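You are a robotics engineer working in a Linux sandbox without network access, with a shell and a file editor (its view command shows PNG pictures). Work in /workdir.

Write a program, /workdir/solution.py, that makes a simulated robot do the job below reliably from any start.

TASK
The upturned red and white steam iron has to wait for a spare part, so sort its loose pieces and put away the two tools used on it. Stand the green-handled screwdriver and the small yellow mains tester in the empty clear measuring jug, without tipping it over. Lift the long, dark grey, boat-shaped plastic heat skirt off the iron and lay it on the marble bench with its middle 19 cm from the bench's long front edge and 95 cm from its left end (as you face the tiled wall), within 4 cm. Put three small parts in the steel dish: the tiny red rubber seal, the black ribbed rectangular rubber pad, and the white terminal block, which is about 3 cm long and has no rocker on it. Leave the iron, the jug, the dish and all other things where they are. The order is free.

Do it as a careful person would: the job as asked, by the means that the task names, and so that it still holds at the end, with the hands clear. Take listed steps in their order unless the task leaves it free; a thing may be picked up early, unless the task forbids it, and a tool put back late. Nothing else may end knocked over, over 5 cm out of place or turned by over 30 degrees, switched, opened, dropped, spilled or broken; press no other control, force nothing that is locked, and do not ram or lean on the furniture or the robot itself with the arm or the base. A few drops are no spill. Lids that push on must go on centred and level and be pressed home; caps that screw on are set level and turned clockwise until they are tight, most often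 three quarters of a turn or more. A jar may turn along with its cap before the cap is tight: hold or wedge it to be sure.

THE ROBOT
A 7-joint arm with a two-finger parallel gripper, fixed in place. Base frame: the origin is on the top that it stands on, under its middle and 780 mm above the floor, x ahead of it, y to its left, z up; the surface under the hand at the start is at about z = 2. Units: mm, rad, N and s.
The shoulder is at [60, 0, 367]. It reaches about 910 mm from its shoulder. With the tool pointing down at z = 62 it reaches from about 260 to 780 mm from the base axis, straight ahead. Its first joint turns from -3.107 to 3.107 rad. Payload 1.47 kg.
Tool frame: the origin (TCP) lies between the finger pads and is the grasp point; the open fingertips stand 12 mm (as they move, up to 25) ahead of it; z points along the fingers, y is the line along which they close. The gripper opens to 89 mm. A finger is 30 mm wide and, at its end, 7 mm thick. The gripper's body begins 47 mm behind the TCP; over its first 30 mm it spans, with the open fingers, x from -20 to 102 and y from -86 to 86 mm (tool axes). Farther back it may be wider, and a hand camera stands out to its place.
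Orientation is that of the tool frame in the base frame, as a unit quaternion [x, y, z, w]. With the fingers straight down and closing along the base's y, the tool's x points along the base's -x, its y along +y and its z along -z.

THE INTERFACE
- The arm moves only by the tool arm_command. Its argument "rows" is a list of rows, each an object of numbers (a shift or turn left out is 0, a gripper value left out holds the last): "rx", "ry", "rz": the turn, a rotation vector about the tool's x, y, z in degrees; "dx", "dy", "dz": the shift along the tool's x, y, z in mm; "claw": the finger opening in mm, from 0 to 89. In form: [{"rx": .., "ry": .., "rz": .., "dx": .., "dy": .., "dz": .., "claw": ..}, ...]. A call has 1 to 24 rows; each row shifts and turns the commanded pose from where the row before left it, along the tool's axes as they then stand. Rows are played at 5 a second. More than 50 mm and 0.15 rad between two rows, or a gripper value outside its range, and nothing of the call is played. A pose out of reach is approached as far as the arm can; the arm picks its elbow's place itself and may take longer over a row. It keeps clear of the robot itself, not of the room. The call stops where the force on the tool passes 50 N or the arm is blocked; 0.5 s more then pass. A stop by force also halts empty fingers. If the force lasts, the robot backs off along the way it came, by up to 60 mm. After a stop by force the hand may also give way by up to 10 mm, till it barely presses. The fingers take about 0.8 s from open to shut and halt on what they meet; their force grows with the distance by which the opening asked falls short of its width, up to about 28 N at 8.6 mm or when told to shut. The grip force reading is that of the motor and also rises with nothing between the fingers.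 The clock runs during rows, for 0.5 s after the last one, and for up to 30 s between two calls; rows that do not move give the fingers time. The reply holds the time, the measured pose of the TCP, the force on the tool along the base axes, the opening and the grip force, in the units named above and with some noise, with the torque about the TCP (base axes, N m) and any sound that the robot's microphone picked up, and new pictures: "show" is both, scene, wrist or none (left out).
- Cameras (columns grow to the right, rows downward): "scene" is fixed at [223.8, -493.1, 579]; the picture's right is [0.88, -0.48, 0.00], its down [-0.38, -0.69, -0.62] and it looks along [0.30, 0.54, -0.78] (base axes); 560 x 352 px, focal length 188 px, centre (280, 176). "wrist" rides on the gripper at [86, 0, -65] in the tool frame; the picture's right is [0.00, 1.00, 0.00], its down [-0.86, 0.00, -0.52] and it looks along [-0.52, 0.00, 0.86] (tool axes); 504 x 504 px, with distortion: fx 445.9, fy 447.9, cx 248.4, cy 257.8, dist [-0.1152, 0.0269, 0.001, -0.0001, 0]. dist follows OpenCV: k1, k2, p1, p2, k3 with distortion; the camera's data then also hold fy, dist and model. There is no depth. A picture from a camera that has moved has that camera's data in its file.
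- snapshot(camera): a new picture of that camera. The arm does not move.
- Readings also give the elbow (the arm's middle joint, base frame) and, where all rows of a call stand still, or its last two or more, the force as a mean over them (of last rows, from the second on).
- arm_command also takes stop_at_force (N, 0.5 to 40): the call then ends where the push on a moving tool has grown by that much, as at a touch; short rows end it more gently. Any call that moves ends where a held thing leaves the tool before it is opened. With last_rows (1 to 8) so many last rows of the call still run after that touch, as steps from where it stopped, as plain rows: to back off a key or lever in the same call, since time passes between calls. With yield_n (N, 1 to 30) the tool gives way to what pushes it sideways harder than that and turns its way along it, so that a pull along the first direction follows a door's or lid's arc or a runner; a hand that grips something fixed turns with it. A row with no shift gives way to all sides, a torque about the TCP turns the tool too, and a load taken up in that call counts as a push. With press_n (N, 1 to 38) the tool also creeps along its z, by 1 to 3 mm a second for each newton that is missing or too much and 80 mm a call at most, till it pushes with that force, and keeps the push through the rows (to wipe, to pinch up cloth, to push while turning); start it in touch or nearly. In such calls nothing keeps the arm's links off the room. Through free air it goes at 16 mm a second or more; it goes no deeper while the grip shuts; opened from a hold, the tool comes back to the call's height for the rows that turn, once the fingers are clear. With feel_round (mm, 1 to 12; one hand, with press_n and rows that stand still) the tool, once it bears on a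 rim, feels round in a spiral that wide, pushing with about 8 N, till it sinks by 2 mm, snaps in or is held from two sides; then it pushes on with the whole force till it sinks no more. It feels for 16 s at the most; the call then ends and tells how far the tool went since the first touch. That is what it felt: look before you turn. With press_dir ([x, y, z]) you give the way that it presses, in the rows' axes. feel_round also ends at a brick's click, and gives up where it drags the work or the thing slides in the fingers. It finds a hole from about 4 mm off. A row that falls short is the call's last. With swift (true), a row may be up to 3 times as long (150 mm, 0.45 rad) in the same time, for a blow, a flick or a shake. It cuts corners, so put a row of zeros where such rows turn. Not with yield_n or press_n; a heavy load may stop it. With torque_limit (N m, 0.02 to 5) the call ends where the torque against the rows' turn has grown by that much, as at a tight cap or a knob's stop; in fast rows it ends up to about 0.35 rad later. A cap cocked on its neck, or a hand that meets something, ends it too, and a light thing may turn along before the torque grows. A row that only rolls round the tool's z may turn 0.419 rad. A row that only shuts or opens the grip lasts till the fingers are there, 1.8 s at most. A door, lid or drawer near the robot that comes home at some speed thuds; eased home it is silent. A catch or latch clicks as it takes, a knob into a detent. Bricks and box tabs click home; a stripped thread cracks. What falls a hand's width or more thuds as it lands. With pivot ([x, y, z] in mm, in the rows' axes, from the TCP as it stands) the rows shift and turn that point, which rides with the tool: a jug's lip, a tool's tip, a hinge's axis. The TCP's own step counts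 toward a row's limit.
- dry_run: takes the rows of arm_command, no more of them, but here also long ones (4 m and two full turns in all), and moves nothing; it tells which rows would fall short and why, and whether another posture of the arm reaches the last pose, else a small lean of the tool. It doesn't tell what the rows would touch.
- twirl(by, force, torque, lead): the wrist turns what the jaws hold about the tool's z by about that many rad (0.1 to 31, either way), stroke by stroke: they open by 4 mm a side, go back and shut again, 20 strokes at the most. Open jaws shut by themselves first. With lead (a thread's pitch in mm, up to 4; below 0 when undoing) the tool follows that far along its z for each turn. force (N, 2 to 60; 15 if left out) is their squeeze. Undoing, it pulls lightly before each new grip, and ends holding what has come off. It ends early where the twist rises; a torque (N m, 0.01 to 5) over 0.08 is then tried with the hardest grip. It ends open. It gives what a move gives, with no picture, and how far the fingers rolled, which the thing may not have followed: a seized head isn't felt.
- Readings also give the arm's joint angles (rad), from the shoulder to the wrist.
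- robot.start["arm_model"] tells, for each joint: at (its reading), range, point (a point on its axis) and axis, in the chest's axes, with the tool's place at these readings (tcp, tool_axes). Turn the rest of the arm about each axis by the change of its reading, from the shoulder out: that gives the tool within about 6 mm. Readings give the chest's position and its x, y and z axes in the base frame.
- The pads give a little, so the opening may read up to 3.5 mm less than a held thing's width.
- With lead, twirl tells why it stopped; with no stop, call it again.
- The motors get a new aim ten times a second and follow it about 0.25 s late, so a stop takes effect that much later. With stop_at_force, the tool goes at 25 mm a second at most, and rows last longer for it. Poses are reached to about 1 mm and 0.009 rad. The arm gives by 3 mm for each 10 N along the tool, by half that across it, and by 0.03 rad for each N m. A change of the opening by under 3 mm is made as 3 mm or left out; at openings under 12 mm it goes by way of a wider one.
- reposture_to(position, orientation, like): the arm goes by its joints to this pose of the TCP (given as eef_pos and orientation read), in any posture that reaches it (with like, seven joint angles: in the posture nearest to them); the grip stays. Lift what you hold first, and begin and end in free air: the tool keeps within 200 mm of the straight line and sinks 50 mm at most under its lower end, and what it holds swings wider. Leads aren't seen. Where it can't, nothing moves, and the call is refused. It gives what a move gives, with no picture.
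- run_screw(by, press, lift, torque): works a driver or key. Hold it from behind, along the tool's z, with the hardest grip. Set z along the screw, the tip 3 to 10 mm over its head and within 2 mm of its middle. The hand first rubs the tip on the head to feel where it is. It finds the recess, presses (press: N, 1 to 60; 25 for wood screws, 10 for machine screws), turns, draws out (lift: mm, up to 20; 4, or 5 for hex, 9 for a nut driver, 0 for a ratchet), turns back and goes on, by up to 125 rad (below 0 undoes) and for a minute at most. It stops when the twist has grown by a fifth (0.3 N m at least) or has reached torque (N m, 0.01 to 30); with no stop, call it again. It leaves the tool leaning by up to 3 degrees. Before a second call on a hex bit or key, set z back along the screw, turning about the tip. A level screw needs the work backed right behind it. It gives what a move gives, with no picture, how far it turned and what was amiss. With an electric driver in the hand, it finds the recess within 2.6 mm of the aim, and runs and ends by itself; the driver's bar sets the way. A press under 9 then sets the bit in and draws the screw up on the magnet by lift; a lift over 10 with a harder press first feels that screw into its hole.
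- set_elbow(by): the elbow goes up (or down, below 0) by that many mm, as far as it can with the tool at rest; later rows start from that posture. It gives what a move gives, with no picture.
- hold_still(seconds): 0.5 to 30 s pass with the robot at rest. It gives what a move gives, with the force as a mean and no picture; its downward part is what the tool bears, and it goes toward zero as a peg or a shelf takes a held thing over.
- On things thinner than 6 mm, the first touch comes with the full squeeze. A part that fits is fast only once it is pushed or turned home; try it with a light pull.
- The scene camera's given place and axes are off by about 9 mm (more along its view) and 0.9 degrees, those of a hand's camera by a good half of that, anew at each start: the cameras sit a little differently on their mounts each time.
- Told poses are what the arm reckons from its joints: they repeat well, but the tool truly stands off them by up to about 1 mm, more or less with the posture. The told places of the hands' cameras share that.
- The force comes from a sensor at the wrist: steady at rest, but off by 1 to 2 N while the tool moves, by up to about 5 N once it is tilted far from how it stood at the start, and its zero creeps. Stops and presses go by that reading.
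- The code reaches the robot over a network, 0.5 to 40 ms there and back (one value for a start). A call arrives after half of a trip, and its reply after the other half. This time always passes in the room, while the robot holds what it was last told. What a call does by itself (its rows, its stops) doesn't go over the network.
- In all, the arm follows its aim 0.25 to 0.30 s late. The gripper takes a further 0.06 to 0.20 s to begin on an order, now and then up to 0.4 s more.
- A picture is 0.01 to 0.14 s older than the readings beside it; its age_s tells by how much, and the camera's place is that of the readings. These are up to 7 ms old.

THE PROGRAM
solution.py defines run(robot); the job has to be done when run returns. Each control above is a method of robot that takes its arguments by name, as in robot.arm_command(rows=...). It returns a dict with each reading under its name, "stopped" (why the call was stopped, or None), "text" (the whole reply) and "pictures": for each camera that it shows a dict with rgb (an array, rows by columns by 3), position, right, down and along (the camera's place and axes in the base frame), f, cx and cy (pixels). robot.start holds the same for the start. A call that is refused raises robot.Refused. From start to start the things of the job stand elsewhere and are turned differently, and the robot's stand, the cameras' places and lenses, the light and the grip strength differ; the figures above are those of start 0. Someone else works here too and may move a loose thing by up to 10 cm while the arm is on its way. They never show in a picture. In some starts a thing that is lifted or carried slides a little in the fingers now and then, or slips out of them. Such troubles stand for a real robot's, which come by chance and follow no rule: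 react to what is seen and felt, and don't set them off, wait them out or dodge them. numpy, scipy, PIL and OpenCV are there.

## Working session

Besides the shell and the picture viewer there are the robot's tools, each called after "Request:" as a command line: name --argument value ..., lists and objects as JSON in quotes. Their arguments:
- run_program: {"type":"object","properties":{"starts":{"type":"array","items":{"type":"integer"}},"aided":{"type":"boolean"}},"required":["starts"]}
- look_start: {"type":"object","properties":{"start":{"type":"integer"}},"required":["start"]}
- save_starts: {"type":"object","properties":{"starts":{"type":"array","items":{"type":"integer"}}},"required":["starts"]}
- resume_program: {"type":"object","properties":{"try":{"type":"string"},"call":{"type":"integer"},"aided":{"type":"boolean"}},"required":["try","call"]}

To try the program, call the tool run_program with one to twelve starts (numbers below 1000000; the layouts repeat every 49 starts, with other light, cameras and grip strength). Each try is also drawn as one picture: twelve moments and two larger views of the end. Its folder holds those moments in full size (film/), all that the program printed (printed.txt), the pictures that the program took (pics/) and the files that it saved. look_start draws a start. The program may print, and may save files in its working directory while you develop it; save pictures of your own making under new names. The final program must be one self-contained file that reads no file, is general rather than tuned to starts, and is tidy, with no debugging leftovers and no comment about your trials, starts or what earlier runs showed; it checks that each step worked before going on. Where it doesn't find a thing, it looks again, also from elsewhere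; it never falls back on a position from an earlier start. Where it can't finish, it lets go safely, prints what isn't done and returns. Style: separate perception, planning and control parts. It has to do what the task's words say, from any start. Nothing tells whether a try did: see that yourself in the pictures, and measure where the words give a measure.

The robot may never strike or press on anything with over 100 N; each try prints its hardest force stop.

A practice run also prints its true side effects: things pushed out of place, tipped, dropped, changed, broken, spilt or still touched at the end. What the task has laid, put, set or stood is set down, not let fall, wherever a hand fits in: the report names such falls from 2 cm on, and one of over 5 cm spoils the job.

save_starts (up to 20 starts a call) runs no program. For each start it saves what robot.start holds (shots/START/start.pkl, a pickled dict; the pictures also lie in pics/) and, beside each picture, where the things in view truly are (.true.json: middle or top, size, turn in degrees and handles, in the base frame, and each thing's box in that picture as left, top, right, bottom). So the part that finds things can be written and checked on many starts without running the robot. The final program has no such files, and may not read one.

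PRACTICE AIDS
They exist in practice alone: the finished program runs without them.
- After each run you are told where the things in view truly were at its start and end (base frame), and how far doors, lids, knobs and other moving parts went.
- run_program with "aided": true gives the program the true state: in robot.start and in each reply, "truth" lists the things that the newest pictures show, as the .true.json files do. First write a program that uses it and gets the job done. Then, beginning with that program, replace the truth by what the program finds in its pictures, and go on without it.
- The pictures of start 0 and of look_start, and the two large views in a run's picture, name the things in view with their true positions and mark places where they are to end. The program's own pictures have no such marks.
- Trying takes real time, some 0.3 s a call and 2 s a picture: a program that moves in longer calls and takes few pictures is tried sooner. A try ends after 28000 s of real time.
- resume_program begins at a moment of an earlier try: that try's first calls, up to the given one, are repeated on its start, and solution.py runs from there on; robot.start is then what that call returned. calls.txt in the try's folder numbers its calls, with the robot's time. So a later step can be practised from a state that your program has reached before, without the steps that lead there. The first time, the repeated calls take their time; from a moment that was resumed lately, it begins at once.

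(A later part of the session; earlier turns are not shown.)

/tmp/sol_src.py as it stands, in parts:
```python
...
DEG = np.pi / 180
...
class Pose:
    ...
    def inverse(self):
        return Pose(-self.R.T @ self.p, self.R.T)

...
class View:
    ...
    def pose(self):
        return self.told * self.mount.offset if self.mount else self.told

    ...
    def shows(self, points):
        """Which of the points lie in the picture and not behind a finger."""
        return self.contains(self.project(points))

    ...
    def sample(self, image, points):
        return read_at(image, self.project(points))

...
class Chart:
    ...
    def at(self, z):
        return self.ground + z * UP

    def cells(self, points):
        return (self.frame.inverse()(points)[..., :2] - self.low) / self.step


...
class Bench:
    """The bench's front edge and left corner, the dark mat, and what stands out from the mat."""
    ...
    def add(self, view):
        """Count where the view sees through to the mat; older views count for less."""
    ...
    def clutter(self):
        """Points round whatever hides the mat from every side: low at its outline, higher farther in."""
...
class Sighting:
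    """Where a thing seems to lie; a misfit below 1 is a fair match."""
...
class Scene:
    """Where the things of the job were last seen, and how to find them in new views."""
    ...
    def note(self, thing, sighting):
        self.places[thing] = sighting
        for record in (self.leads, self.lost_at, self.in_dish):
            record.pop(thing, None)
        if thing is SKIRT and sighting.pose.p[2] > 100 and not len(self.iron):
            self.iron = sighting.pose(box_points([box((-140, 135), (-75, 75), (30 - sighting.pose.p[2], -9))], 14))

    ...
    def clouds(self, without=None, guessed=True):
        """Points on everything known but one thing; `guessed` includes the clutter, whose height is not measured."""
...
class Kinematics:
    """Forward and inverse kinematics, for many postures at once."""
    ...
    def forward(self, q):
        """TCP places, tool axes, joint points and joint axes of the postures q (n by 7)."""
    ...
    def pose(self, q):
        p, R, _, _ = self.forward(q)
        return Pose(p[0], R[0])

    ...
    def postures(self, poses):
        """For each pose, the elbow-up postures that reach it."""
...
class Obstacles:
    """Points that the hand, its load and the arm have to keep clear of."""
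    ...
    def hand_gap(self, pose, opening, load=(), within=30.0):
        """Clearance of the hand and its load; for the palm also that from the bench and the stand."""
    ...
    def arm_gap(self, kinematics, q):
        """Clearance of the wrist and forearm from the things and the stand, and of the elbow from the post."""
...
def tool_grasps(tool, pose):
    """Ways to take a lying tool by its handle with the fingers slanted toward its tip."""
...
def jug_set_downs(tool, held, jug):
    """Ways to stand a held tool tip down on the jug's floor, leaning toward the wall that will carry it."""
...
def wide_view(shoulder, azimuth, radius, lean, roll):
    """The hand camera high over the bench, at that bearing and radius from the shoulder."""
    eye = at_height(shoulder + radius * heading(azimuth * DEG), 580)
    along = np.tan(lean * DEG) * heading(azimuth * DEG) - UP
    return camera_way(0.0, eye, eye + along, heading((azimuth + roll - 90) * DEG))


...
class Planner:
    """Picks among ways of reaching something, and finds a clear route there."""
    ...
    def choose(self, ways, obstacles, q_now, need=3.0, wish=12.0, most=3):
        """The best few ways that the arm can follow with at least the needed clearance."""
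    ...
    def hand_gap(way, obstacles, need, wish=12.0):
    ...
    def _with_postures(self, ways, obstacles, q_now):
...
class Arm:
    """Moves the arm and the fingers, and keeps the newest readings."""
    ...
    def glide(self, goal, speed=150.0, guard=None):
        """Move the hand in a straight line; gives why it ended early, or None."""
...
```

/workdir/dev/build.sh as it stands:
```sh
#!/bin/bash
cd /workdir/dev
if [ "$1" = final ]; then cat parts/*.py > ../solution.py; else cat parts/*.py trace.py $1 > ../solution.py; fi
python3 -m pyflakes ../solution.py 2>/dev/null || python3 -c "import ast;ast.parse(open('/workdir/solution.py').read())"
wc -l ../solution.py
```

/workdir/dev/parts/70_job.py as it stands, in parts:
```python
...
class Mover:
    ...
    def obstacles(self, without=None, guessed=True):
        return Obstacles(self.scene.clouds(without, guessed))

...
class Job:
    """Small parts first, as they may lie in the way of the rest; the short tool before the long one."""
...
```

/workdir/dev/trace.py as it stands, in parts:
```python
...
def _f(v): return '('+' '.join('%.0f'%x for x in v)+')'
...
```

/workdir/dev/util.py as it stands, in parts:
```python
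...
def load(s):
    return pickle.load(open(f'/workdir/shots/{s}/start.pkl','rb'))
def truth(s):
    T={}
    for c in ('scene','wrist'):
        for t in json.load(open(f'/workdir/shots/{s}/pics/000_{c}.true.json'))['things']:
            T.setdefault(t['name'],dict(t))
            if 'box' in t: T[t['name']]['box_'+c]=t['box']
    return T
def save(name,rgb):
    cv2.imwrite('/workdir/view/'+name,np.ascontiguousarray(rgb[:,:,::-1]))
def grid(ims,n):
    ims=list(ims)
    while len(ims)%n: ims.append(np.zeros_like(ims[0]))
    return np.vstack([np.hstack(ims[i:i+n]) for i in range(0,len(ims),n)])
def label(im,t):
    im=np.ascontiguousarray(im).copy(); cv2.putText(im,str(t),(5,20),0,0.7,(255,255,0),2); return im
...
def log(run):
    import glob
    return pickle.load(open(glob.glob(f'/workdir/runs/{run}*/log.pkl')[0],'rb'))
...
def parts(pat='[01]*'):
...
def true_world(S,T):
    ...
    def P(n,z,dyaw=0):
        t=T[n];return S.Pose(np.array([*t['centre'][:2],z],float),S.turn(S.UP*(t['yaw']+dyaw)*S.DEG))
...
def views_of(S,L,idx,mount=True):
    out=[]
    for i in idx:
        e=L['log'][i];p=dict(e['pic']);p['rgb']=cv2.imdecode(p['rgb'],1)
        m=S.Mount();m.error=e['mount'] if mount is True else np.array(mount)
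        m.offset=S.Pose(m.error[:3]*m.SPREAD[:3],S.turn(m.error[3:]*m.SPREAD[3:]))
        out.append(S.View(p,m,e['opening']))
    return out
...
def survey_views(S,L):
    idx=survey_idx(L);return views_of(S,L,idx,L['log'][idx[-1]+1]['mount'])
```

View /workdir/view/a.png

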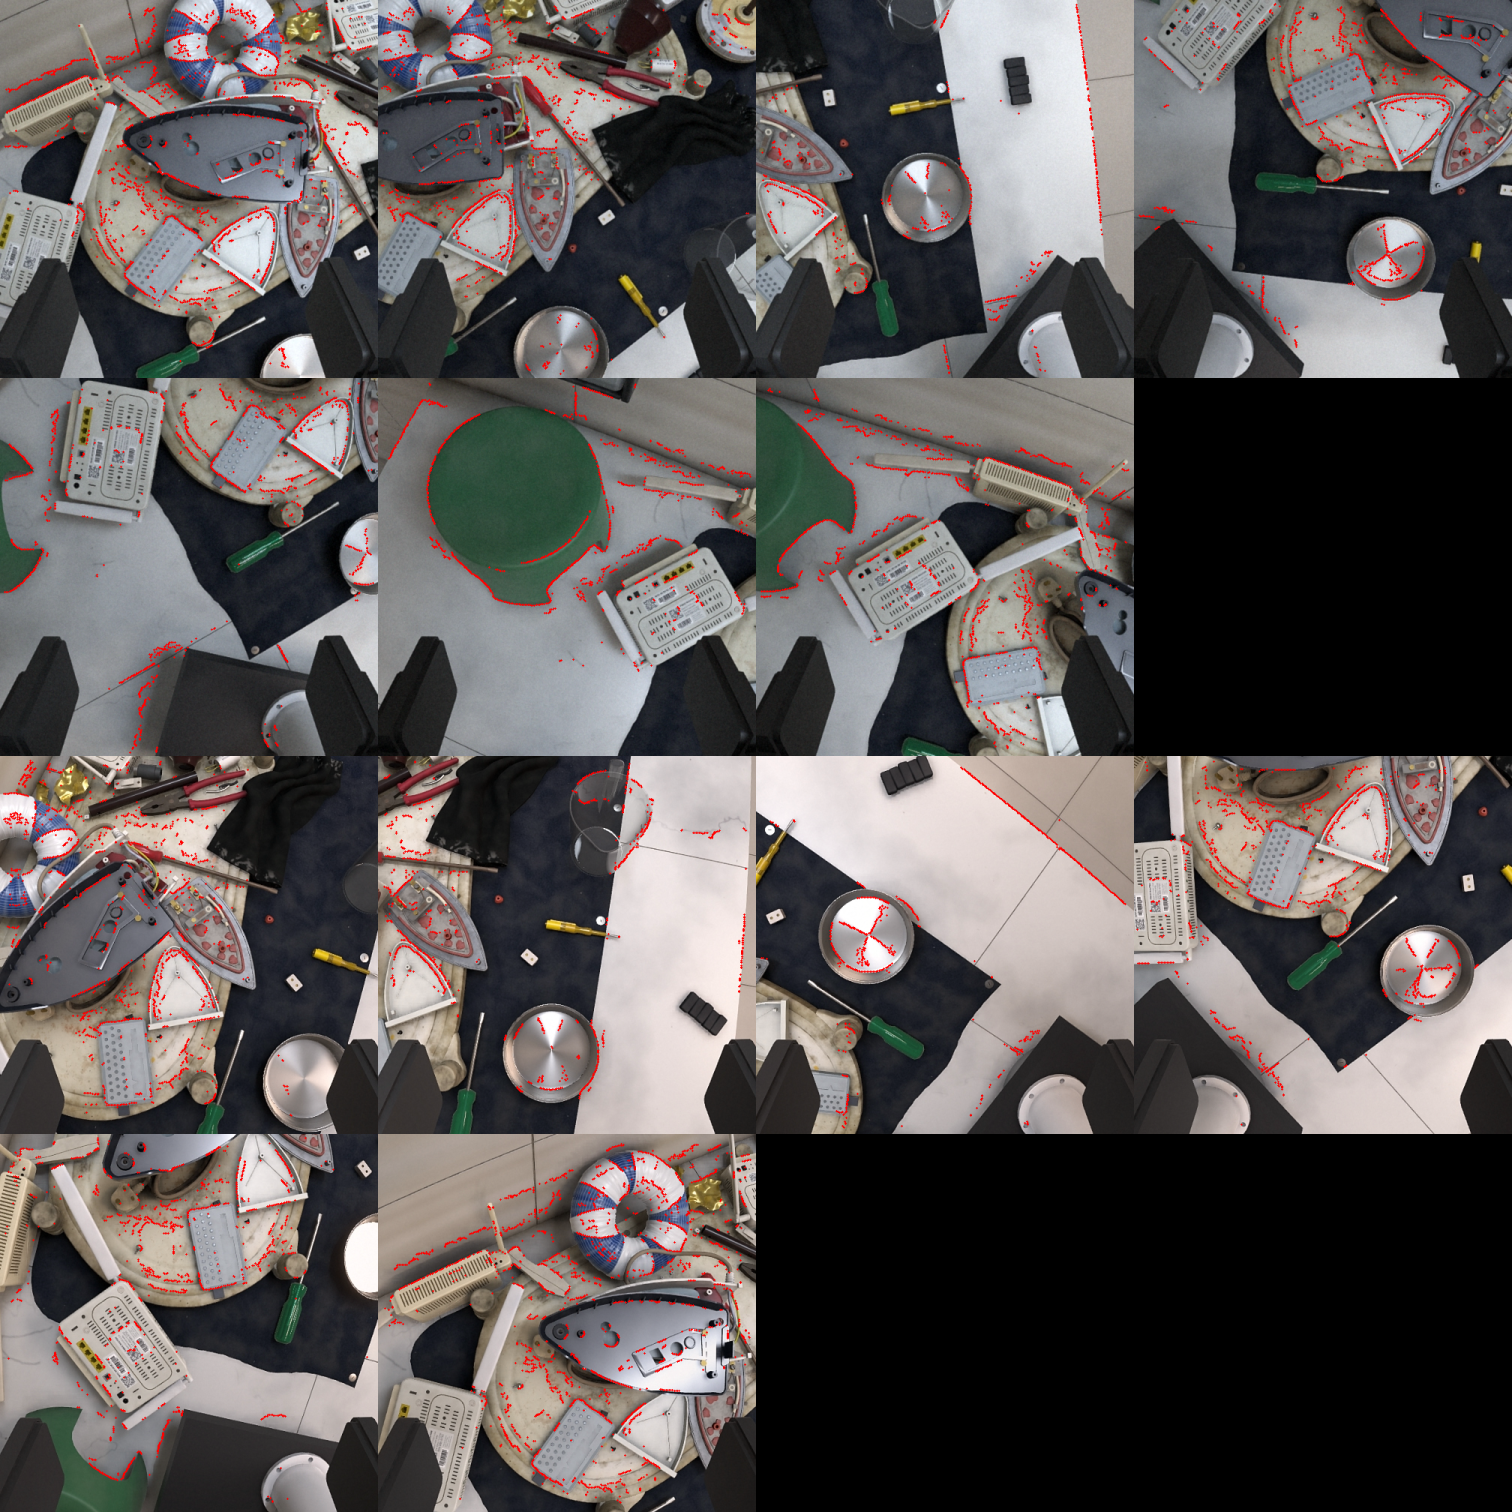

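```bash
cd /workdir/dev; cat > t11.py <<'EOF'
from util import *
np.set_printoptions(suppress=True,precision=0,linewidth=150)
S=parts('[0-6]*');st=load(0);K=S.Kinematics(st);sc=S.Scene();ob=S.Obstacles(sc.clouds());P=S.Planner(K)
print(K.low/S.DEG,K.high/S.DEG)
for s in S.SURVEY_STOPS:
    w=S.wide_view(K.shoulder,*s)
    qs=K.postures([w.pose])[0]
    print(s,w.pose.p,'gap',round(P.hand_gap(w,ob,20,40)),[(q/S.DEG,round(ob.arm_gap(K,q)),K.forward(q)[2][0,3]) for q in qs])
L=pickle.load(open('/workdir/runs/006_start8/log.pkl','rb'))
print(type(L),len(L),L[0].keys() if isinstance(L,list) else '')
EOF
python3 t11.py; sed -n 1,60p ../runs/006_start8/printed.txt | cut -c1-160 | head -30
```

```text
[-166. -107. -166.   38. -166.  -69. -166.] [166. 109. 166. 166. 166. 132. 166.]
(20, 480, 10, 0) [490. 156. 474.] gap 40 [(array([ 20., -32.,   0., 140.,   0.,  31.,  -0.]), 79, array([-44., -38., 643.]))]
(-5, 480, 10, 15) [517. -50. 475.] gap 40 [(array([ -9., -31.,   0., 138.,  19.,  34., -32.]), 11, array([-44.,  17., 645.])), (array([ 20., -35., -25., 139., -10.,  33., -11.]), 92, array([-52., -64., 635.]))]
(-30, 480, 10, -15) [ 463. -221.  475.] gap 40 [(array([-26., -31.,  -0., 138., -19.,  34.,  32.]), -28, array([-35.,  45., 645.])), (array([-55., -34.,  25., 139.,  10.,  33.,  11.]), -71, array([  5., 117., 635.]))]
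(-55, 480, 10, 0) [ 323. -375.  474.] gap 40 [(array([-55., -32.,   0., 140.,   0.,  31.,  -0.]), -61, array([ -4.,  91., 643.]))]
(-80, 480, 10, 0) [ 140. -451.  474.] gap 40 [(array([-80., -32.,   0., 140.,   0.,  31.,  -0.]), -14, array([ 41., 109., 643.]))]
(-55, 410, -10, 35) [ 248. -308.  487.] gap 40 [(array([-71., -32.,  -0., 125.,  21.,  77., -53.]), -36, array([ 23., 106., 643.])), (array([-42., -36., -21., 126.,   7.,  73., -40.]), -73, array([-50.,  73., 634.]))]
(-20, 410, -10, -35) [ 406. -102.  487.] gap 40 [(array([ -4., -32.,   0., 125., -21.,  77.,  53.]), 25, array([-52.,   8., 643.])), (array([-33., -36.,  21., 126.,  -7.,  73.,  40.]), -57, array([-39.,  87., 634.]))]
(15, 410, -10, 35) [414.  71. 487.] gap 40 [(array([ -1., -32.,  -0., 125.,  21.,  77., -53.]), 32, array([-52.,   2., 643.])), (array([ 28., -36., -21., 126.,   7.,  73., -40.]), 116, array([-47., -78., 634.]))]
(50, 410, -10, -35) [274. 290. 487.] gap 40 [(array([ 66., -32.,   0., 125., -21.,  77.,  53.]), 104, array([  14., -103.,  643.])), (array([ 37., -36.,  21., 126.,  -7.,  73.,  40.]), 92, array([-56., -64., 634.]))]
(68, 480, 10, 0) [232. 424. 474.] gap 40 [(array([ 68., -32.,   0., 140.,   0.,  31.,  -0.]), 103, array([  18., -103.,  643.]))]
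(44, 480, 10, 20) [400. 310. 475.] gap 40 [(array([ 38., -30.,   0., 137.,  23.,  37., -41.]), 108, array([-19., -62., 647.])), (array([ 64., -33., -22., 138.,   0.,  34., -24.]), 174, array([  27., -115.,  639.])), (array([  23.,   -6.,    6.,  103., -154.,  -50.,  133.]), 86, array([ 79.,  14., 664.]))]
<class 'list'> 11 dict_keys(['stopped', 'text', 'taken', 'truth', 'pictures'])
jump [374.1 314.1 475.3] -> [374.6 313.9 475.3] 0.11 None 3.8 [ 0.79 -0.6  -0.    2.45 -0.    0.61  0.  ] [0.766, -0.593, 0.014, 2.443, 0.019, 0.613, -0.017]
jump [477.4 151.9 475.3] -> [477.2 151.1 475.3] 0.16 None 5.2 [ 0.35 -0.6  -0.    2.45  0.    0.61  0.  ] [0.346, -0.599, 0.0, 2.449, 0.003, 0.607, -0.002]
jump [502.5 -38.7 475.3] -> [502.7 -39.7 476.1] 0.37 None 6.5 [-0.09 -0.6  -0.    2.45  0.    0.61 -0.  ] [-0.087, -0.593, -0.003, 2.443, 0.007, 0.611, -0.005]
jump [ 444.7 -222.1  475.3] -> [ 444.5 -222.5  474.9] 0.17 None 8.0 [-0.52 -0.6  -0.    2.45  0.    0.61 -0.  ] [-0.511, -0.595, -0.012, 2.445, -0.009, 0.611, 0
jump [ 314.8 -363.9  475.3] -> [ 314.6 -363.5  475.1] 0.09 None 9.4 [-0.96 -0.6  -0.    2.45  0.    0.61 -0.  ] [-0.939, -0.599, -0.017, 2.449, -0.019, 0.607, 0
refused it found no way there; nothing moved
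jump [ -43.7 -440.3  457.6] -> [ -43.9 -440.5  456.9] 0.34 None 12.4 [-1.67 -0.42  0.25  2.46 -1.34  1.03  1.95] [-1.632, -0.415, 0.216, 2.466, -1.356, 1.04, 1.
jump [-129.4 -404.1  460.9] -> [-129.3 -404.2  460.7] 0.35 None 13.8 [-1.75 -0.16  0.28  2.26 -1.27  1.51  2.1 ] [-1.716, -0.164, 0.244, 2.262, -1.279, 1.506, 2
jump [ 114.6 -506.5  431.5] -> [ 114.5 -506.5  431.1] 0.28 None 17.2 [-1.47 -0.31  0.11  2.34 -0.91  0.56 -0.27] [-1.393, -0.305, 0.045, 2.337, -0.939, 0.585, -
claw 13 12.8 0.2 18.8
claw 89 88.9 0.1 20.4
jump [ 114.6 -506.5  431.5] -> [ 114.7 -506.5  431.2] 0.05 None 22.9 [-1.4  -0.31  0.05  2.34 -0.93  0.58 -1.83] [-1.332, -0.305, -0.009, 2.335, -0.962, 0.597, 
claw 13 12.8 0.1 24.5
claw 89 88.4 0.1 26.1
```

View /workdir/runs/013_start2/film.png

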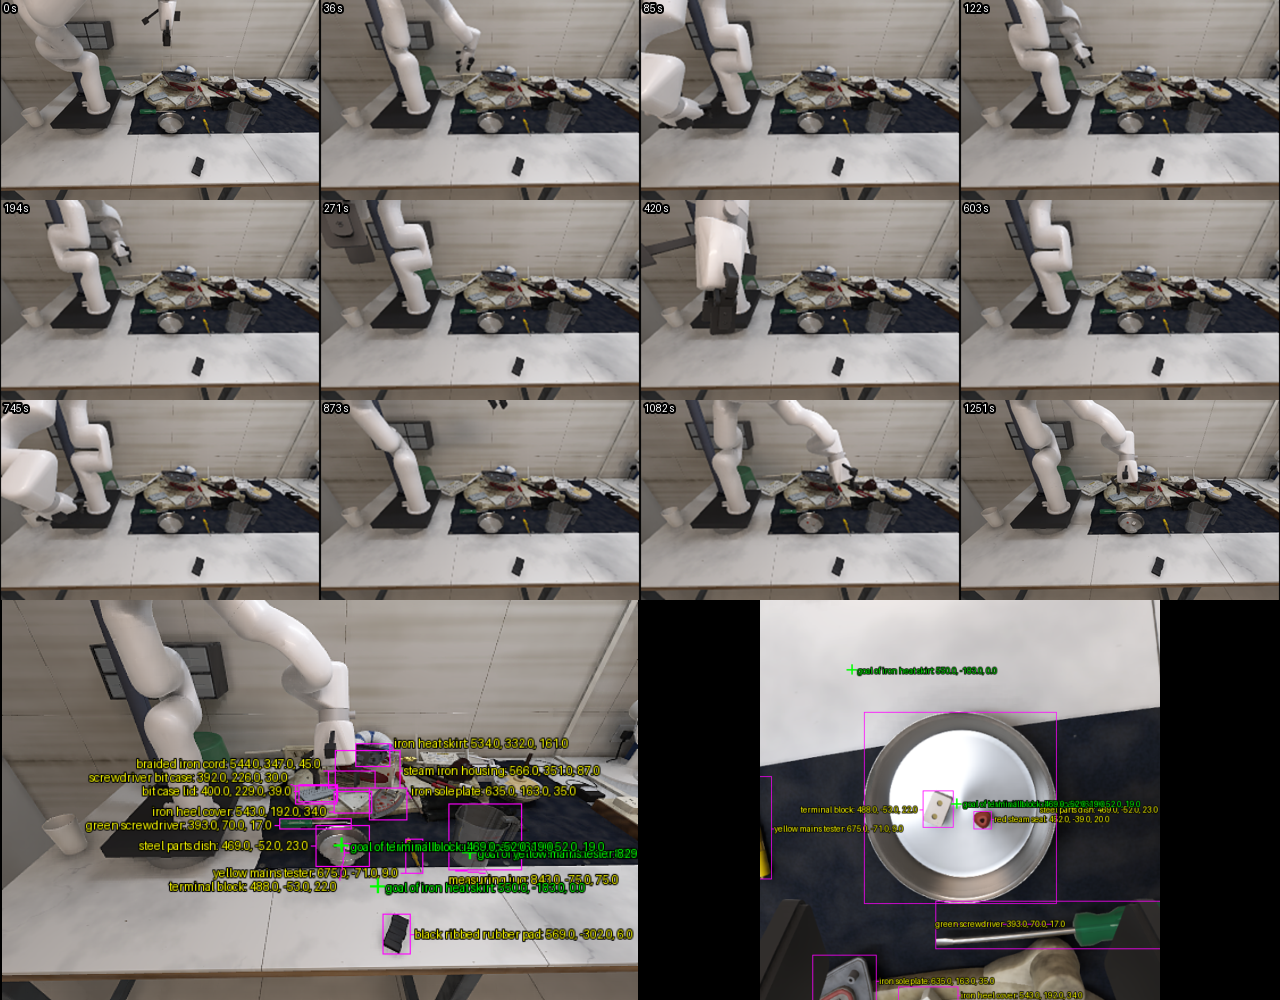

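```bash
cd /workdir/dev; cat > harness.py <<'EOF'
from util import *
import types,time
np.set_printoptions(suppress=True,precision=0,linewidth=170)
STAND={'A':0,'B':1,'C':2,'D':16}
def stand_of(T):
    return {700:'A',323:'B',650:'C',450:'D'}[int(round(T['bench front strip']['top'][0]))]
LOGS={'A':'012_start0','B':'013_start1','C':'013_start2','D':'013_start16'}
_B={}
def world(S,n):
    """Job object with the true places of layout n and the clutter of its stand."""
    T=truth(n);k=stand_of(T);W={}
    for m in range(n%49,60,49): T={**truth(m),**T}
    T={**{a:b for a,b in truth(STAND[k]).items() if a in('green screwdriver','yellow mains tester','measuring jug','iron heat skirt')},**T}
    W=true_world(S,T)
    j=S.Job(types.SimpleNamespace(start=load(n)));sc=j.scene
    if k not in _B:
        L=pickle.load(open('/workdir/runs/'+LOGS[k]+'/log.pkl','rb'))
        c=W['bench'];nrm=c.R[:,1];edge=S.Pose(nrm*(c.p@nrm),c.R)
        _B[k]=S.Bench(edge,survey_views(S,L));_B[k].corner=c
    sc.bench=_B[k]
    for key,th in dict(seal=S.SEAL,block=S.BLOCK,pad=S.PAD,dish=S.DISH,skirt=S.SKIRT,jug=S.JUG,tester=S.TESTER,driver=S.SCREWDRIVER).items():
        if key in W: sc.note(th,S.Sighting(W[key],0.3,getattr(th,'size',None)))
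    return j,k
def way(S,w): return 'p%s z%s x%s c%.1f q%s'%(w.pose.p,w.pose.R[:,2]*100,w.pose.R[:,0]*100,w.cost,None if w.q is None else w.q/S.DEG)
EOF
cat > t12.py <<'EOF'
from harness import *
S=parts('[0-7]*')
for n in (0,2,16,1):
    j,k=world(S,n);sc=j.scene;P=j.mover.planner;K=P.kinematics;th=S.SCREWDRIVER
    for p in S.PARTS+(S.TESTER,): sc.places.pop(p,None)
    ob=j.mover.obstacles(th);pl=sc.places[th].pose
    print(k)
    for w in S.tool_grasps(th,pl)[::2]:
        g=P.hand_gap(w,ob,-99);qs=K.postures([w.pose])[0]
        ok=P._with_postures([w],ob,np.array([0,.3,0,1.7,0,.9,0]))
        sd=S.jug_set_downs(th,w.pose.inverse()*pl,sc.places[S.JUG].pose)
        c=P.choose(sd,ob,np.array([0,.3,0,1.7,0,.9,0]),2.5,most=1)
        print(' z',w.pose.R[:,2]*100,'x',w.pose.R[:,0]*100,'gap %.0f'%g,[(q/S.DEG,round(ob.arm_gap(K,q))) for q in qs],len(ok),'| sd',c and ('%.1f'%c[0].cost,c[0].q/S.DEG))
EOF
time python3 t12.py | sed 's/array//g'
```

```text
A
 z [ 50.   0. -87.] x [87.  0. 50.] gap 12 [(([  -5.,   23.,   16.,  156., -158.,   29.,  166.]), 56), (([  5.,  47.,  17., 166.,  21., -64.,  -1.]), 2)] 1 | sd ('2.1', ([-4., 37., -1., 81., 82., 23., 67.]))
 z [ 50.   0. -87.] x [-87.   0. -50.] gap 12 [(([ -9.,  52.,  29., 165.,  26., -68., 166.]), 12), (([   8.,   22.,    5.,  155., -161.,   27.,   -6.]), 56), (([ 87.,  42., -48., 154., 166.,  25.,  66.]), 20)] 1 | sd ('2.1', ([ -7.,  41.,   7.,  84.,  -1.,  -3., -23.]))
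 z [ 34.   0. -94.] x [94.  0. 34.] gap 12 [(([ 45.,  37., -29., 166., -14., -39.,  37.]), 35), (([ 10.,  34.,  11., 166.,  20., -40.,   1.]), 32), (([   7.,   24.,    3.,  147., -157.,   12.,  166.]), 97), (([  50.,   28.,  -26.,  146.,  166.,   10., -137.]), 97)] 2 | sd ('1.8', ([   6.,   58.,  -20.,   50.,  -20.,   28., -134.]))
 z [ 34.   0. -94.] x [-94.   0. -34.] gap 12 [(([ -5.,  37.,  28., 164.,  32., -43., 166.]), 43), (([  46.,   37.,  -29.,  166.,  -14.,  -39., -143.]), 35), (([  11.,   24.,   -0.,  147., -160.,   11.,   -9.]), 97), (([ 50.,  28., -26., 146., 166.,  10.,  43.]), 97)] 2 | sd ('1.6', ([  8.,  58., -24.,  50., -14.,  27.,  43.]))
 z [ 64.   0. -77.] x [77.  0. 64.] gap 12 [(([ -15.,   26.,   26.,  162., -161.,   48.,  166.]), 24)] 0 | sd ('2.0', ([ 0., 37., -6., 80., 58., 22., 93.]))
 z [ 64.   0. -77.] x [-77.   0. -64.] gap 9 [(([  16.,   23.,    3.,  161., -162.,   44.,    1.]), 24), (([141.,  91., -40., 160., 163.,  41., 140.]), -86)] 0 | sd ('1.9', ([ -2.,  41.,  -1.,  77.,  -4.,  13., -16.]))
 z [ 17.   0. -98.] x [98.  0. 17.] gap 12 [(([ 21.,  26.,  -5., 163.,   1., -18.,  15.]), 67), (([ 13.,  26.,   7., 162.,  20., -18.,  -1.]), 70), (([  -2.,   27.,    3.,  144., -123.,    2.,  124.]), 116), (([  36.,   29.,   -9.,  142.,  130.,   -1., -101.]), 116)] 1 | sd ('2.2', ([-10.,  40.,  -0.,  83., 116.,  41.,  34.]))
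 z [ 17.   0. -98.] x [-98.   0. -17.] gap 12 [(([  6.,  27.,  16., 161.,  34., -19., 166.]), 79), (([  21.,   26.,   -5.,  163.,    1.,  -18., -165.]), 67), (([  -2.,   27.,    3.,  144., -123.,    2.,  -56.]), 116), (([ 36.,  29.,  -9., 142., 130.,  -1.,  79.]), 116)] 1 | sd ('1.9', ([ -7.,  55.,   6.,  55., -75.,  27.,  80.]))
 z [   0.    0. -100.] x [100.   0.   0.] gap 12 [(([ 13.,  23.,  -0., 156.,  -0.,   0.,  13.]), 103), (([ -2.,  25.,   5., 153., -45.,   3.,  47.]), 103), (([ 28.,  25.,  -5., 153.,  45.,   3., -22.]), 103)] 3 | sd ('2.4', ([   5.,   51.,    0.,   69., -126.,   45.,  -61.]))
 z [   0.    0. -100.] x [-100.    0.   -0.] gap 12 [(([ 25.,  24.,  -3., 154.,  39.,   2., 163.]), 103), (([  12.,   23.,   -0.,  156.,   -1.,    0., -166.]), 103), (([  7.,  36.,  11., 127., 160., -19.,  34.]), 103), (([  -2.,   25.,    5.,  153.,  -45.,    3., -133.]), 103)] 3 | sd ('2.1', ([ -5.,  55.,   2.,  57., -98.,  26., 105.]))
C
 z [ 50.   0. -87.] x [87.  0. 50.] gap 12 [(([ -13.,   21.,   25.,  164., -157.,   36.,  166.]), 12)] 0 | sd ('1.6', ([ -6.,  48.,  -6.,  56.,  43.,  48., 119.]))
 z [ 50.   0. -87.] x [-87.   0. -50.] gap -13 [(([  16.,   19.,    3.,  163., -161.,   32.,   -1.]), 12), (([113.,  53., -49., 162., 165.,  30.,  94.]), -74)] 0 | sd ('1.4', ([ 10.,  47., -23.,  65.,  -7.,  32.,  35.]))
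 z [ 34.   0. -94.] x [94.  0. 34.] gap 12 [(([   1.,   20.,   10.,  156., -156.,   18.,  166.]), 50), (([  69.,   28.,  -35.,  155.,  166.,   15., -127.]), 50)] 2 | sd ('1.7', ([ -6.,  45.,  -7.,  66.,  62.,  40., 102.]))
 z [ 34.   0. -94.] x [-94.   0. -34.] gap 10 [(([   5.,   20.,    7.,  156., -158.,   17.,  -11.]), 50), (([ 69.,  28., -35., 155., 166.,  15.,  53.]), 50)] 2 | sd ('1.6', ([ -6.,  45.,  -7.,  66.,  62.,  40., -78.]))
 z [ 64.   0. -77.] x [77.  0. 64.] gap -10 [] 0 | sd ('2.0', ([  -5.,   54.,    4.,   44.,  -22.,   54., -145.]))
 z [ 64.   0. -77.] x [-77.   0. -64.] gap -23 [(([  73.,   29.,  -32.,  166., -159.,   42.,   29.]), -19)] 0 | sd ('1.7', ([  4.,  54., -16.,  45.,  -2.,  52.,  28.]))
 z [ 17.   0. -98.] x [98.  0. 17.] gap 12 [(([ 58.,  37., -48., 166., -47., -33.,  63.]), 49), (([  50.,   27.,  -18.,  150.,  142.,    4., -109.]), 92), (([   2.,   24.,    4.,  150., -143.,    4.,  148.]), 92)] 2 | sd ('2.1', ([-11.,  30.,   0.,  97., 119.,  44.,  28.]))
 z [ 17.   0. -98.] x [-98.   0. -17.] gap 12 [(([-11.,  33.,  38., 166.,  47., -32., 156.]), 46), (([  58.,   37.,  -48.,  166.,  -47.,  -33., -117.]), 49), (([  -4.,   24.,    8.,  151., -138.,    6.,  -39.]), 92), (([ 47.,  26., -17., 149., 145.,   4.,  68.]), 92)] 3 | sd ('1.8', ([ -7.,  43.,  -4.,  71.,  81.,  38., -96.]))
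 z [   0.    0. -100.] x [100.   0.   0.] gap 12 [(([ 15.,  21.,  -0., 165.,  -0.,  -6.,  15.]), 61), (([  1.,  23.,  -1., 157., -75.,  -1.,  74.]), 102), (([ 29.,  23.,   1., 157.,  75.,  -1., -44.]), 102)] 0 | sd ('2.3', ([ 11.,  50.,   0.,  71., -92.,  81., -43.]))
 z [   0.    0. -100.] x [-100.    0.   -0.] gap 12 [(([ 15.,  22.,   9., 163.,  37.,  -6., 166.]), 73), (([  15.,   21.,    0.,  165.,    0.,   -6., -165.]), 61), (([ 10.,  31.,  12., 138., 150., -13.,  50.]), 102), (([  11.,   23.,   -9.,  159.,  -60.,   -4., -118.]), 91), (([ 29.,  23.,   1., 157.,  74.,  -1., 136.]), 102)] 1 | sd ('1.9', ([ -10.,   44.,   -2.,   74.,   99.,   40., -113.]))
D
 z [ 50.   0. -87.] x [87.  0. 50.] gap 8 [(([ 92.,  26.,  -1., 146., -75.,  31., 164.]), 6), (([102.,  45.,  10., 130., 112., -38.,  -4.]), -34), (([ 147.,   59.,  -53.,  124., -145.,  -26., -105.]), -99)] 0 | sd ('1.1', ([ 8., 21., -3., 93., 48., 69., 76.]))
 z [ 50.   0. -87.] x [-87.   0. -50.] gap -6 [(([ 92.,  26.,  -1., 146., -75.,  31., -16.]), 6), (([114.,  45.,  -2., 128., 124., -32., 166.]), -73)] 0 | sd ('1.2', ([   8.,   21.,   -3.,   93.,   48.,   69., -104.]))
 z [ 34.   0. -94.] x [94.  0. 34.] gap 8 [(([ 84.,  24.,  -1., 148., -75.,  20., 156.]), 30), (([ 132.,   48.,  -46.,  127., -145.,  -21., -116.]), -123), (([102.,  39.,   3., 131., 123., -26., -21.]), -32)] 1 | sd ('1.1', ([ 5., 22., -2., 95., 58., 72., 68.]))
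 z [ 34.   0. -94.] x [-94.   0. -34.] gap 8 [(([ 84.,  24.,  -1., 148., -75.,  20., -24.]), 30), (([104.,  39.,   1., 131., 126., -25., 157.]), -36)] 1 | sd ('1.2', ([   5.,   22.,   -2.,   95.,   58.,   72., -112.]))
 z [ 64.   0. -77.] x [77.  0. 64.] gap 8 [(([113.,  30., -14., 144., -68.,  35., 166.]), -53), (([115.,  52.,   1., 124., 119., -43.,  -4.]), -80)] 0 | sd ('1.1', ([12., 21., -3., 91., 37., 68., 85.]))
 z [ 64.   0. -77.] x [-77.   0. -64.] gap -11 [(([ 99.,  29.,  -0., 144., -73.,  41., -11.]), -19), (([125.,  53.,  -9., 122., 130., -37., 166.]), -120)] 0 | sd ('1.1', ([ 12.,  21.,  -3.,  91.,  37.,  68., -95.]))
 z [ 17.   0. -98.] x [98.  0. 17.] gap 8 [(([ 81.,  24.,  -6., 150., -64.,   8., 139.]), 40), (([ 112.,   40.,  -33.,  128., -147.,  -19., -126.]), -61), (([ 88.,  36.,   8., 130., 135., -21., -42.]), 14)] 2 | sd ('1.8', ([ -8.,  21.,  -0., 112.,  79.,  88.,  30.]))
 z [ 17.   0. -98.] x [-98.   0. -17.] gap 8 [(([ 81.,  24.,  -6., 150., -64.,   8., -41.]), 40), (([ 89.,  36.,   7., 130., 136., -21., 136.]), 12)] 2 | sd ('1.3', ([   2.,   25.,   -1.,   97.,   68.,   76., -119.]))
 z [   0.    0. -100.] x [100.   0.   0.] gap 8 [(([ 79.,  24.,  -0., 155.,  -1.,   1.,  79.]), 42), (([  86.,   37.,  -12.,  125., -159.,  -20., -123.]), 22), (([ 94.,  25.,  -6., 153.,  41.,   4.,  47.]), 4)] 2 | sd ('1.8', ([-10.,  28.,   0., 108.,  83.,  97.,  27.]))
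 z [   0.    0. -100.] x [-100.    0.   -0.] gap 8 [(([  79.,   24.,   -0.,  155.,   -1.,    1., -101.]), 42), (([ 64.,  25.,   6., 152., -42.,   4., -69.]), 55), (([ 67.,  37.,  20., 127., 145., -21., 116.]), 55)] 3 | sd ('1.4', ([  -1.,   28.,   -1.,   98.,   76.,   82., -125.]))
B
 z [ 35. -35. -87.] x [ 61. -61.  50.] gap 12 [(([ 76.,  27., -32., 154., -75.,  17., 166.]), 50), (([ 59.,  42.,   9., 142., 103., -34.,   9.]), 44), (([ 103.,   54.,  -53.,  135., -141.,  -19., -112.]), -29)] 2 | sd ('1.3', ([-38.,  18.,  -4.,  98.,  51.,  59.,  83.]))
 z [ 35. -35. -87.] x [-61.  61. -50.] gap 12 [(([ 43.,  23.,  -1., 153., -85.,  30.,  -9.]), 54), (([  42.,   45.,   24.,  143.,   94.,  -45., -166.]), 42), (([ 83.,  44., -15., 137., 129., -21., 166.]), 36)] 2 | sd ('1.4', ([-38.,  18.,  -4.,  98.,  51.,  60., -97.]))
 z [ 24. -24. -94.] x [ 66. -66.  34.] gap 12 [(([ 33.,  21.,  -1., 153., -88.,  19., 164.]), 75), (([  87.,   43.,  -49.,  139., -132.,  -15., -135.]), 21), (([ 59.,  35.,   2., 145., 105., -21.,   0.]), 74)] 2 | sd ('1.4', ([-42.,  19.,  -3., 101.,  63.,  61.,  72.]))
 z [ 24. -24. -94.] x [-66.  66. -34.] gap 12 [(([ 33.,  21.,  -1., 153., -88.,  19., -15.]), 75), (([ 69.,  36.,  -8., 142., 120., -16., 166.]), 73)] 2 | sd ('1.5', ([ -42.,   19.,   -3.,  101.,   63.,   61., -108.]))
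 z [ 45. -45. -77.] x [ 54. -54.  64.] gap 12 [(([ 93.,  34., -38., 153., -64.,  21., 166.]), 3), (([ 71.,  49.,   1., 136., 111., -39.,   8.]), 23)] 1 | sd ('1.2', ([-24.,  42.,  -1.,  55., -27., 103., -56.]))
 z [ 45. -45. -77.] x [-54.  54. -64.] gap 9 [(([ 51.,  27.,  -1., 150., -81.,  40.,  -5.]), 34), (([  58.,   50.,   13.,  137.,  103.,  -48., -166.]), 20), (([ 91.,  52., -18., 131., 136., -27., 166.]), 15)] 2 | sd ('1.3', ([-35.,  19.,  -5.,  94.,  38.,  60., -87.]))
 z [ 12. -12. -98.] x [ 70. -70.  17.] gap 12 [(([ 27.,  22.,  -4., 153., -85.,   8., 153.]), 95), (([ 67.,  27., -14., 157.,  66.,  -4.,  33.]), 69), (([  63.,   34.,  -34.,  139., -138.,  -13., -142.]), 87), (([ 44.,  31.,   7., 143., 116., -15., -21.]), 95)] 3 | sd ('2.0', ([-11.,  12.,   0., 124., -94.,  73., -27.]))
 z [ 12. -12. -98.] x [-70.  70. -17.] gap 12 [(([ 27.,  22.,  -4., 153., -85.,   8., -27.]), 95), (([  67.,   27.,  -14.,  157.,   66.,   -4., -147.]), 69), (([ 45.,  31.,   5., 143., 119., -15., 155.]), 95)] 2 | sd ('1.6', ([ -45.,   20.,   -2.,  104.,   74.,   65., -117.]))
 z [   0.   -0. -100.] x [ 71. -71.   0.] gap 12 [(([ 29.,  22.,  -0., 162.,  -0.,  -4.,  74.]), 79), (([  37.,   33.,  -16.,  135., -146.,  -15., -144.]), 104), (([ 43.,  23.,  -1., 156.,  60.,   0.,  27.]), 104)] 2 | sd ('1.9', ([ -9.,  19.,  -0., 122., -97.,  84., -22.]))
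 z [   0.   -0. -100.] x [-71.  71.  -0.] gap 12 [(([  29.,   22.,   -0.,  162.,   -0.,   -4., -106.]), 79), (([ 15.,  23.,   1., 156., -61.,   0., -59.]), 104), (([ 18.,  33.,  22., 137., 134., -16., 126.]), 104)] 2 | sd ('1.7', ([ -48.,   23.,   -1.,  105.,   84.,   71., -126.]))
real	0m48.292s
user	0m47.784s
sys	0m0.608s
```

```bash
cd /workdir/dev; cat > t13.py <<'EOF'
from harness import *
import sys
S=parts('[0-7]*')
ims=[]
for run in sys.argv[1:]:
    L=pickle.load(open('/workdir/runs/'+run+'/log.pkl','rb'));n=int(run.split('start')[1])
    W=true_world(S,{**truth(STAND[stand_of(truth(n%49))]),**truth(n%49)});c=W['bench'];nrm=c.R[:,1];edge=S.Pose(nrm*(c.p@nrm),c.R)
    V=survey_views(S,L);B=S.Bench(edge,V)
    rest=[i for i,e in enumerate(L['log']) if i>=len(V) and not e['held']][:40]
    def draw():
        g=B.chart.at(2);tot=sum(v.sample(v.rgb,g).astype(float)*v.shows(g)[...,None] for v in V);cnt=sum(v.shows(g) for v in V)
        im=(255*(tot/np.maximum(cnt,1)[...,None]/255)**.6).astype(np.uint8)
        im=up(im,1.4)
        cs,_=cv2.findContours(B.mat.astype(np.uint8),0,1);cv2.drawContours(im,[(c*1.4).astype(int) for c in cs],-1,(0,255,0),1)
        P=B.clutter()
        for p in P[P[:,2]==12]:
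            u=B.chart.cells(p)*1.4;cv2.circle(im,(int(u[0]),int(u[1])),0,(255,0,0),-1)
        return label(im[::-1],run)
    ims.append(draw())
    for v in views_of(S,L,rest): B.add(v)
    ims.append(draw())
    print(run,[int(np.percentile(v.light,10)) for v in V])
save('a.png',grid(ims,2))
EOF
python3 t13.py 013_start5 013_start16 012_start0
```

```text
013_start5 [35, 36, 41, 35, 29, 43]
013_start16 [20, 42, 40, 33, 32, 27, 22]
012_start0 [31, 31, 38, 30, 29, 35]
```

View /workdir/view/a.png

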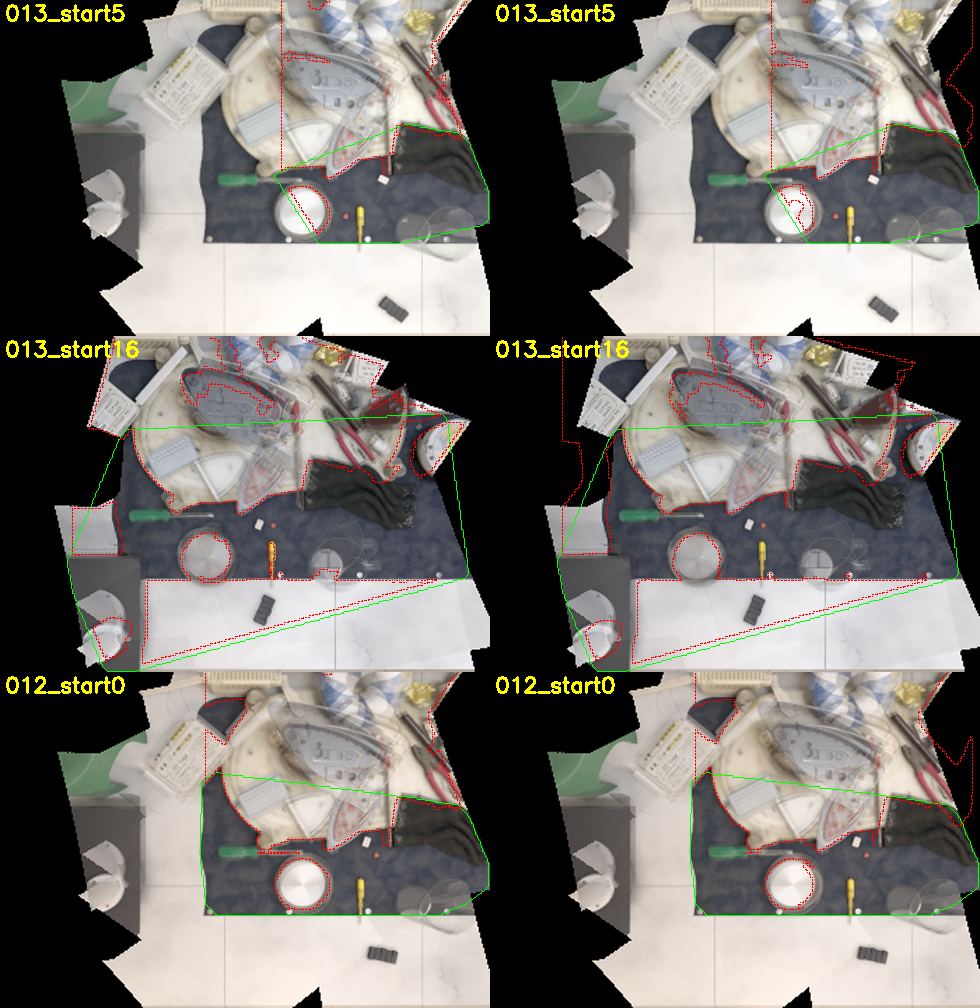

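```bash
cd /workdir/dev; awk '$0 ~ /23[7-9]\.|24[0-6]\./' ../runs/012_start0/calls.txt | cut -c1-260 | head -12; cat e5.py | head -30; cat stub.py | head -20
```

```text
171 237.9 s arm_command
172 239.2 s arm_command
173 241.0 s reposture_to
174 242.8 s reposture_to
175 245.0 s reposture_to
176 246.4 s reposture_to
177 246.4 s snapshot
def run(robot):
    T={t['name']:t for t in robot.start['truth']};W=true_world(None,T)
    a=Arm(robot);k=Kinematics(robot.start);pl=Planner(k)
    def snap(n):
        r=robot.snapshot(camera='wrist')
        for t in r['truth']:
            if t['name']==n:
                T[t['name']]=t; return t['centre'][2],t['tilt']
    def go(w,ob,opening,load=()):
        r=pl.route(a.q,w.q,ob,opening,load);st=a.follow(k,r)
    ob=true_obstacles(None,W)
    for n,ways,extra,cnt in (('black ribbed rubber pad',lambda W:part_grasps(PAD,W['pad']),0,8),('terminal block',lambda W:part_grasps(BLOCK,W['block']),0,8),
        ('green screwdriver',lambda W:tool_grasps(SCREWDRIVER,W['driver']),0,8),('yellow mains tester',lambda W:tool_grasps(replace(TESTER,leans=(25,),grip_at=18),W['tester']),1.5,14)):
      out=[]
      for i in range(cnt):
        W=true_world(None,T)
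        gs=pl.choose(ways(W),ob,a.q,need=2,most=1)
        if not gs: print('no plan');continue
        g=gs[0]
        if np.linalg.norm(g.hover.p-a.pose.p)>60 or g.hover.angle_to(a.pose)>0.3: go(g,ob,a.opening)
        else: a.glide(g.hover)
        a.grip(g.opening)
        d=unit(g.pose.p-g.hover.p)
        st=a.glide(g.pose.shifted(-d*6)) or a.glide(g.pose.shifted(-UP*extra),12,6)
        a.grip(0);P=a.pose;w=a.opening
        st=a.glide(P.shifted(UP*90),60);out.append((w,'LOST' if st else '',round(a.pose.p[2]-P.p[2]),snap(n)))
        if not st: a.glide(P.shifted(UP*1),60)
        a.grip(g.opening);a.glide(g.hover);snap(n)
      print(n,' '.join(str(o).replace(' ','').replace('.0','').replace("'","") for o in out))
def true_world(S,T):
    W={}
    def P(n,z,dyaw=0):
        t=T[n];return Pose(np.array([*t['centre'][:2],z],float),turn(UP*(t['yaw']+dyaw)*DEG))
    for n,k in (('red steam seal','seal'),('terminal block','block'),('black ribbed rubber pad','pad'),('steel parts dish','dish'),('iron heat skirt','skirt')):
        if n in T: W[k]=P(n,T[n]['foot_top_z'][0])
    j=P('measuring jug',2);W['jug']=Pose(j([-14,0,0]),j.R)
    t=P('yellow mains tester',8.7,-90);W['tester']=Pose(t([-65.5,0,0]),t.R)
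    t=P('green screwdriver',16.5,-90);W['driver']=Pose(t([-115.5,0,0]),t.R)
    b=T['bench front strip'];b=Pose(np.array(b['top'],float),turn(UP*b['yaw']*DEG));W['bench']=Pose(b([-1050,-130,0]),b.R)
    return W
def true_obstacles(S,W,skip=()):
    c=[]
    if 'dish' not in skip:c.append(dish_points(W['dish']))
    c.append(jug_points(W['jug']))
    B=W['bench']
    c.append(B(box_points([box((750,1450),(505,900),(10,26)),box((795,835),(465,500),(10,60)),box((980,1060),(510,620),(26,44))],10)))
    if 'skirt' not in skip: c.append(W['skirt'](box_points([box((-140,140),(-70,70),(-120,26))],15)))
    return Obstacles(c)
```

```bash
cd /workdir/dev; cat > e6.py <<'EOF'


def run(robot):
    st=pickle.load(open('/workdir/shots/0/start.pkl','rb')) if False else robot.start
    a=Arm(robot);print(sorted(robot.start.keys()))
    k=Kinematics(robot.start)
    q0=a.q.copy();P0=a.pose;print('q0',_f(q0/DEG),_f(P0.p),a.opening)
    def go(q,like=True):
        P=k.pose(q)
        try:
            kw=dict(like=q.tolist()) if like else {}
            a.reading=robot.reposture_to(position=P.p.tolist(),orientation=Rotation.from_matrix(P.R).as_quat().tolist(),**kw)
            return 'ok q%s'%_f(a.q/DEG)
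        except robot.Refused as e: return 'REFUSED '+str(e)[:60]
    q1=np.array([-9,38,1,83,21,24,-18])*DEG
    for s in (0.5,0.25,0.1,0.75,1.0):
        q=q0+(q1-q0)*s;r=go(q);print(s,_f(q/DEG),_f(k.pose(q).p),_f(k.pose(q).R[:,2]*100),r)
        if r.startswith('ok'): print('   back',go(q0))
    q=q0+(q1-q0)*.5;print('nolike',go(q,False));print('   back',go(q0))
    print(a.glide(k.pose(q)),_f(a.q/DEG))
EOF
./build.sh e6.py
```

```text
2079 ../solution.py
```

Request:
resume_program --try "012_start0" --call 173

```text
start 0: the program ran to its end; ended at 254 s after 10 calls; force stops 0; side effects: green screwdriver is still touched; picture: runs/014_start0/film.png
truly, at the start (base frame, mm): green screwdriver middle [443.0, 70.0, 17.0], turned 90.0 degrees; measuring jug middle [893.0, -75.0, 75.0], turned 0.0 degrees; yellow mains tester middle [725.0, -71.0, 9.0], turned 0.0 degrees; iron heat skirt middle [584.0, 332.0, 161.0], turned 147.0 degrees; bench front strip top [700.0, -243.0, 0.0], turned 0.0 degrees; red steam seal middle [771.0, 62.0, 6.0], turned 160.0 degrees; steel parts dish middle [560.0, -20.0, 23.0], turned 0.0 degrees; black ribbed rubber pad middle [789.0, -223.0, 6.0], turned -11.0 degrees; terminal block middle [741.0, 99.0, 8.0], turned 70.0 degrees; small screw middle [504.0, 194.0, 29.0], turned -150.0 degrees; bit case lid middle [450.0, 229.0, 39.0], turned to -0.0 degrees (shut 0.0, open 165.0); screwdriver bit case middle [442.0, 226.0, 30.0], turned 27.0 degrees; iron heel cover middle [593.0, 192.0, 34.0], turned -22.0 degrees
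truly, at the end (base frame, mm): green screwdriver middle [741.0, 84.0, 206.0], turned -154.0 degrees; measuring jug middle [893.0, -75.0, 75.0], turned 0.0 degrees; yellow mains tester middle [882.0, -74.0, 51.0], turned -124.0 degrees; iron heat skirt middle [584.0, 332.0, 161.0], turned 147.0 degrees; bench front strip top [700.0, -243.0, 0.0], turned 0.0 degrees; steel parts dish middle [560.0, -20.0, 23.0], turned 0.0 degrees; black ribbed rubber pad middle [583.0, -22.0, 22.0], turned 89.0 degrees; terminal block middle [527.0, -21.0, 22.0], turned 0.0 degrees; iron soleplate middle [685.0, 163.0, 35.0], turned -123.0 degrees; iron heel cover middle [593.0, 192.0, 34.0], turned -22.0 degrees; black rag middle [975.0, 126.0, 19.0], its own corners [[810.0, 112.0, 5.0], [1125.0, 36.0, 5.0], [1124.0, 156.0, 5.0], [832.0, 229.0, 29.0]], 56% lying open; long red screwdriver middle [789.0, 233.0, 36.0], turned 3.0 degrees; steam iron housing middle [616.0, 351.0, 87.0], turned 156.0 degrees; pliers handle middle [914.0, 272.0, 32.0], turned to 0.0 degrees (shut 0.0, open 32.0); steel spring clip middle [960.0, 243.0, 28.0], turned -58.0 degrees; red pliers middle [926.0, 287.0, 33.0], turned 128.0 degrees
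truly, parts that move: bit case lid turns from 0 (shut) to 165 (open) degrees: -0 at the start, -0 to -0 on the way, -0 at the end; top right small parts cabinet drawer slides from 0 (shut) to 125 (open) mm: 0 at the start, 0 to 0 on the way, 0 at the end; large fibre router back antenna turns from 18 (shut) to 95 (open) degrees: 17.7 at the start, 17.7 to 17.7 on the way, 17.7 at the end; bottom right small parts cabinet drawer slides from 0 (shut) to 125 (open) mm: 0 at the start, 0 to 0 on the way, 0 at the end; large fibre router front antenna turns from 4 (shut) to 95 (open) degrees: 4.4 at the start, 4.4 to 4.4 on the way, 4.4 at the end; round modem antenna turns from 85 (shut) to 95 (open) degrees: 85.1 at the start, 85.1 to 85.1 on the way, 85.1 at the end; pliers handle turns from 0 (shut) to 32 (open) degrees: 0 at the start, 0 to 0 on the way, 0 at the end
['arm_model', 'chest axes', 'chest position', 'eef_pos', 'elbow', 'force', 'grip_force', 'grip_width', 'joint angles', 'moment', 'orientation', 'pictures', 'stopped', 't', 'text']
q0 (0 25 15 124 90 -1 46) (602 72 147) 29.1
0.5 (-4 31 8 103 56 11 14) (748 16 233) (61 24 -75) REFUSED it found no way there; nothing moved
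0.25 (-2 28 11 114 73 5 30) (686 51 191) (57 24 -78) ok q(-1 28 11 114 74 5 29)
   back ok q(0 25 14 124 91 -1 45)
0.1 (-1 26 13 120 83 1 40) (638 65 164) (53 21 -82) ok q(-0 26 13 120 83 1 40)
   back ok q(1 25 14 124 89 -1 47)
0.75 (-7 35 4 93 38 18 -2) (790 -33 269) (62 19 -76) REFUSED it found no way there; nothing moved
1.0 (-9 38 1 83 21 24 -18) (814 -97 299) (60 7 -79) REFUSED it found no way there; nothing moved
nolike ok q(29 36 -34 101 83 28 2)
   back ok q(1 25 14 124 91 -2 45)
None (-5 32 8 103 55 12 14)
```

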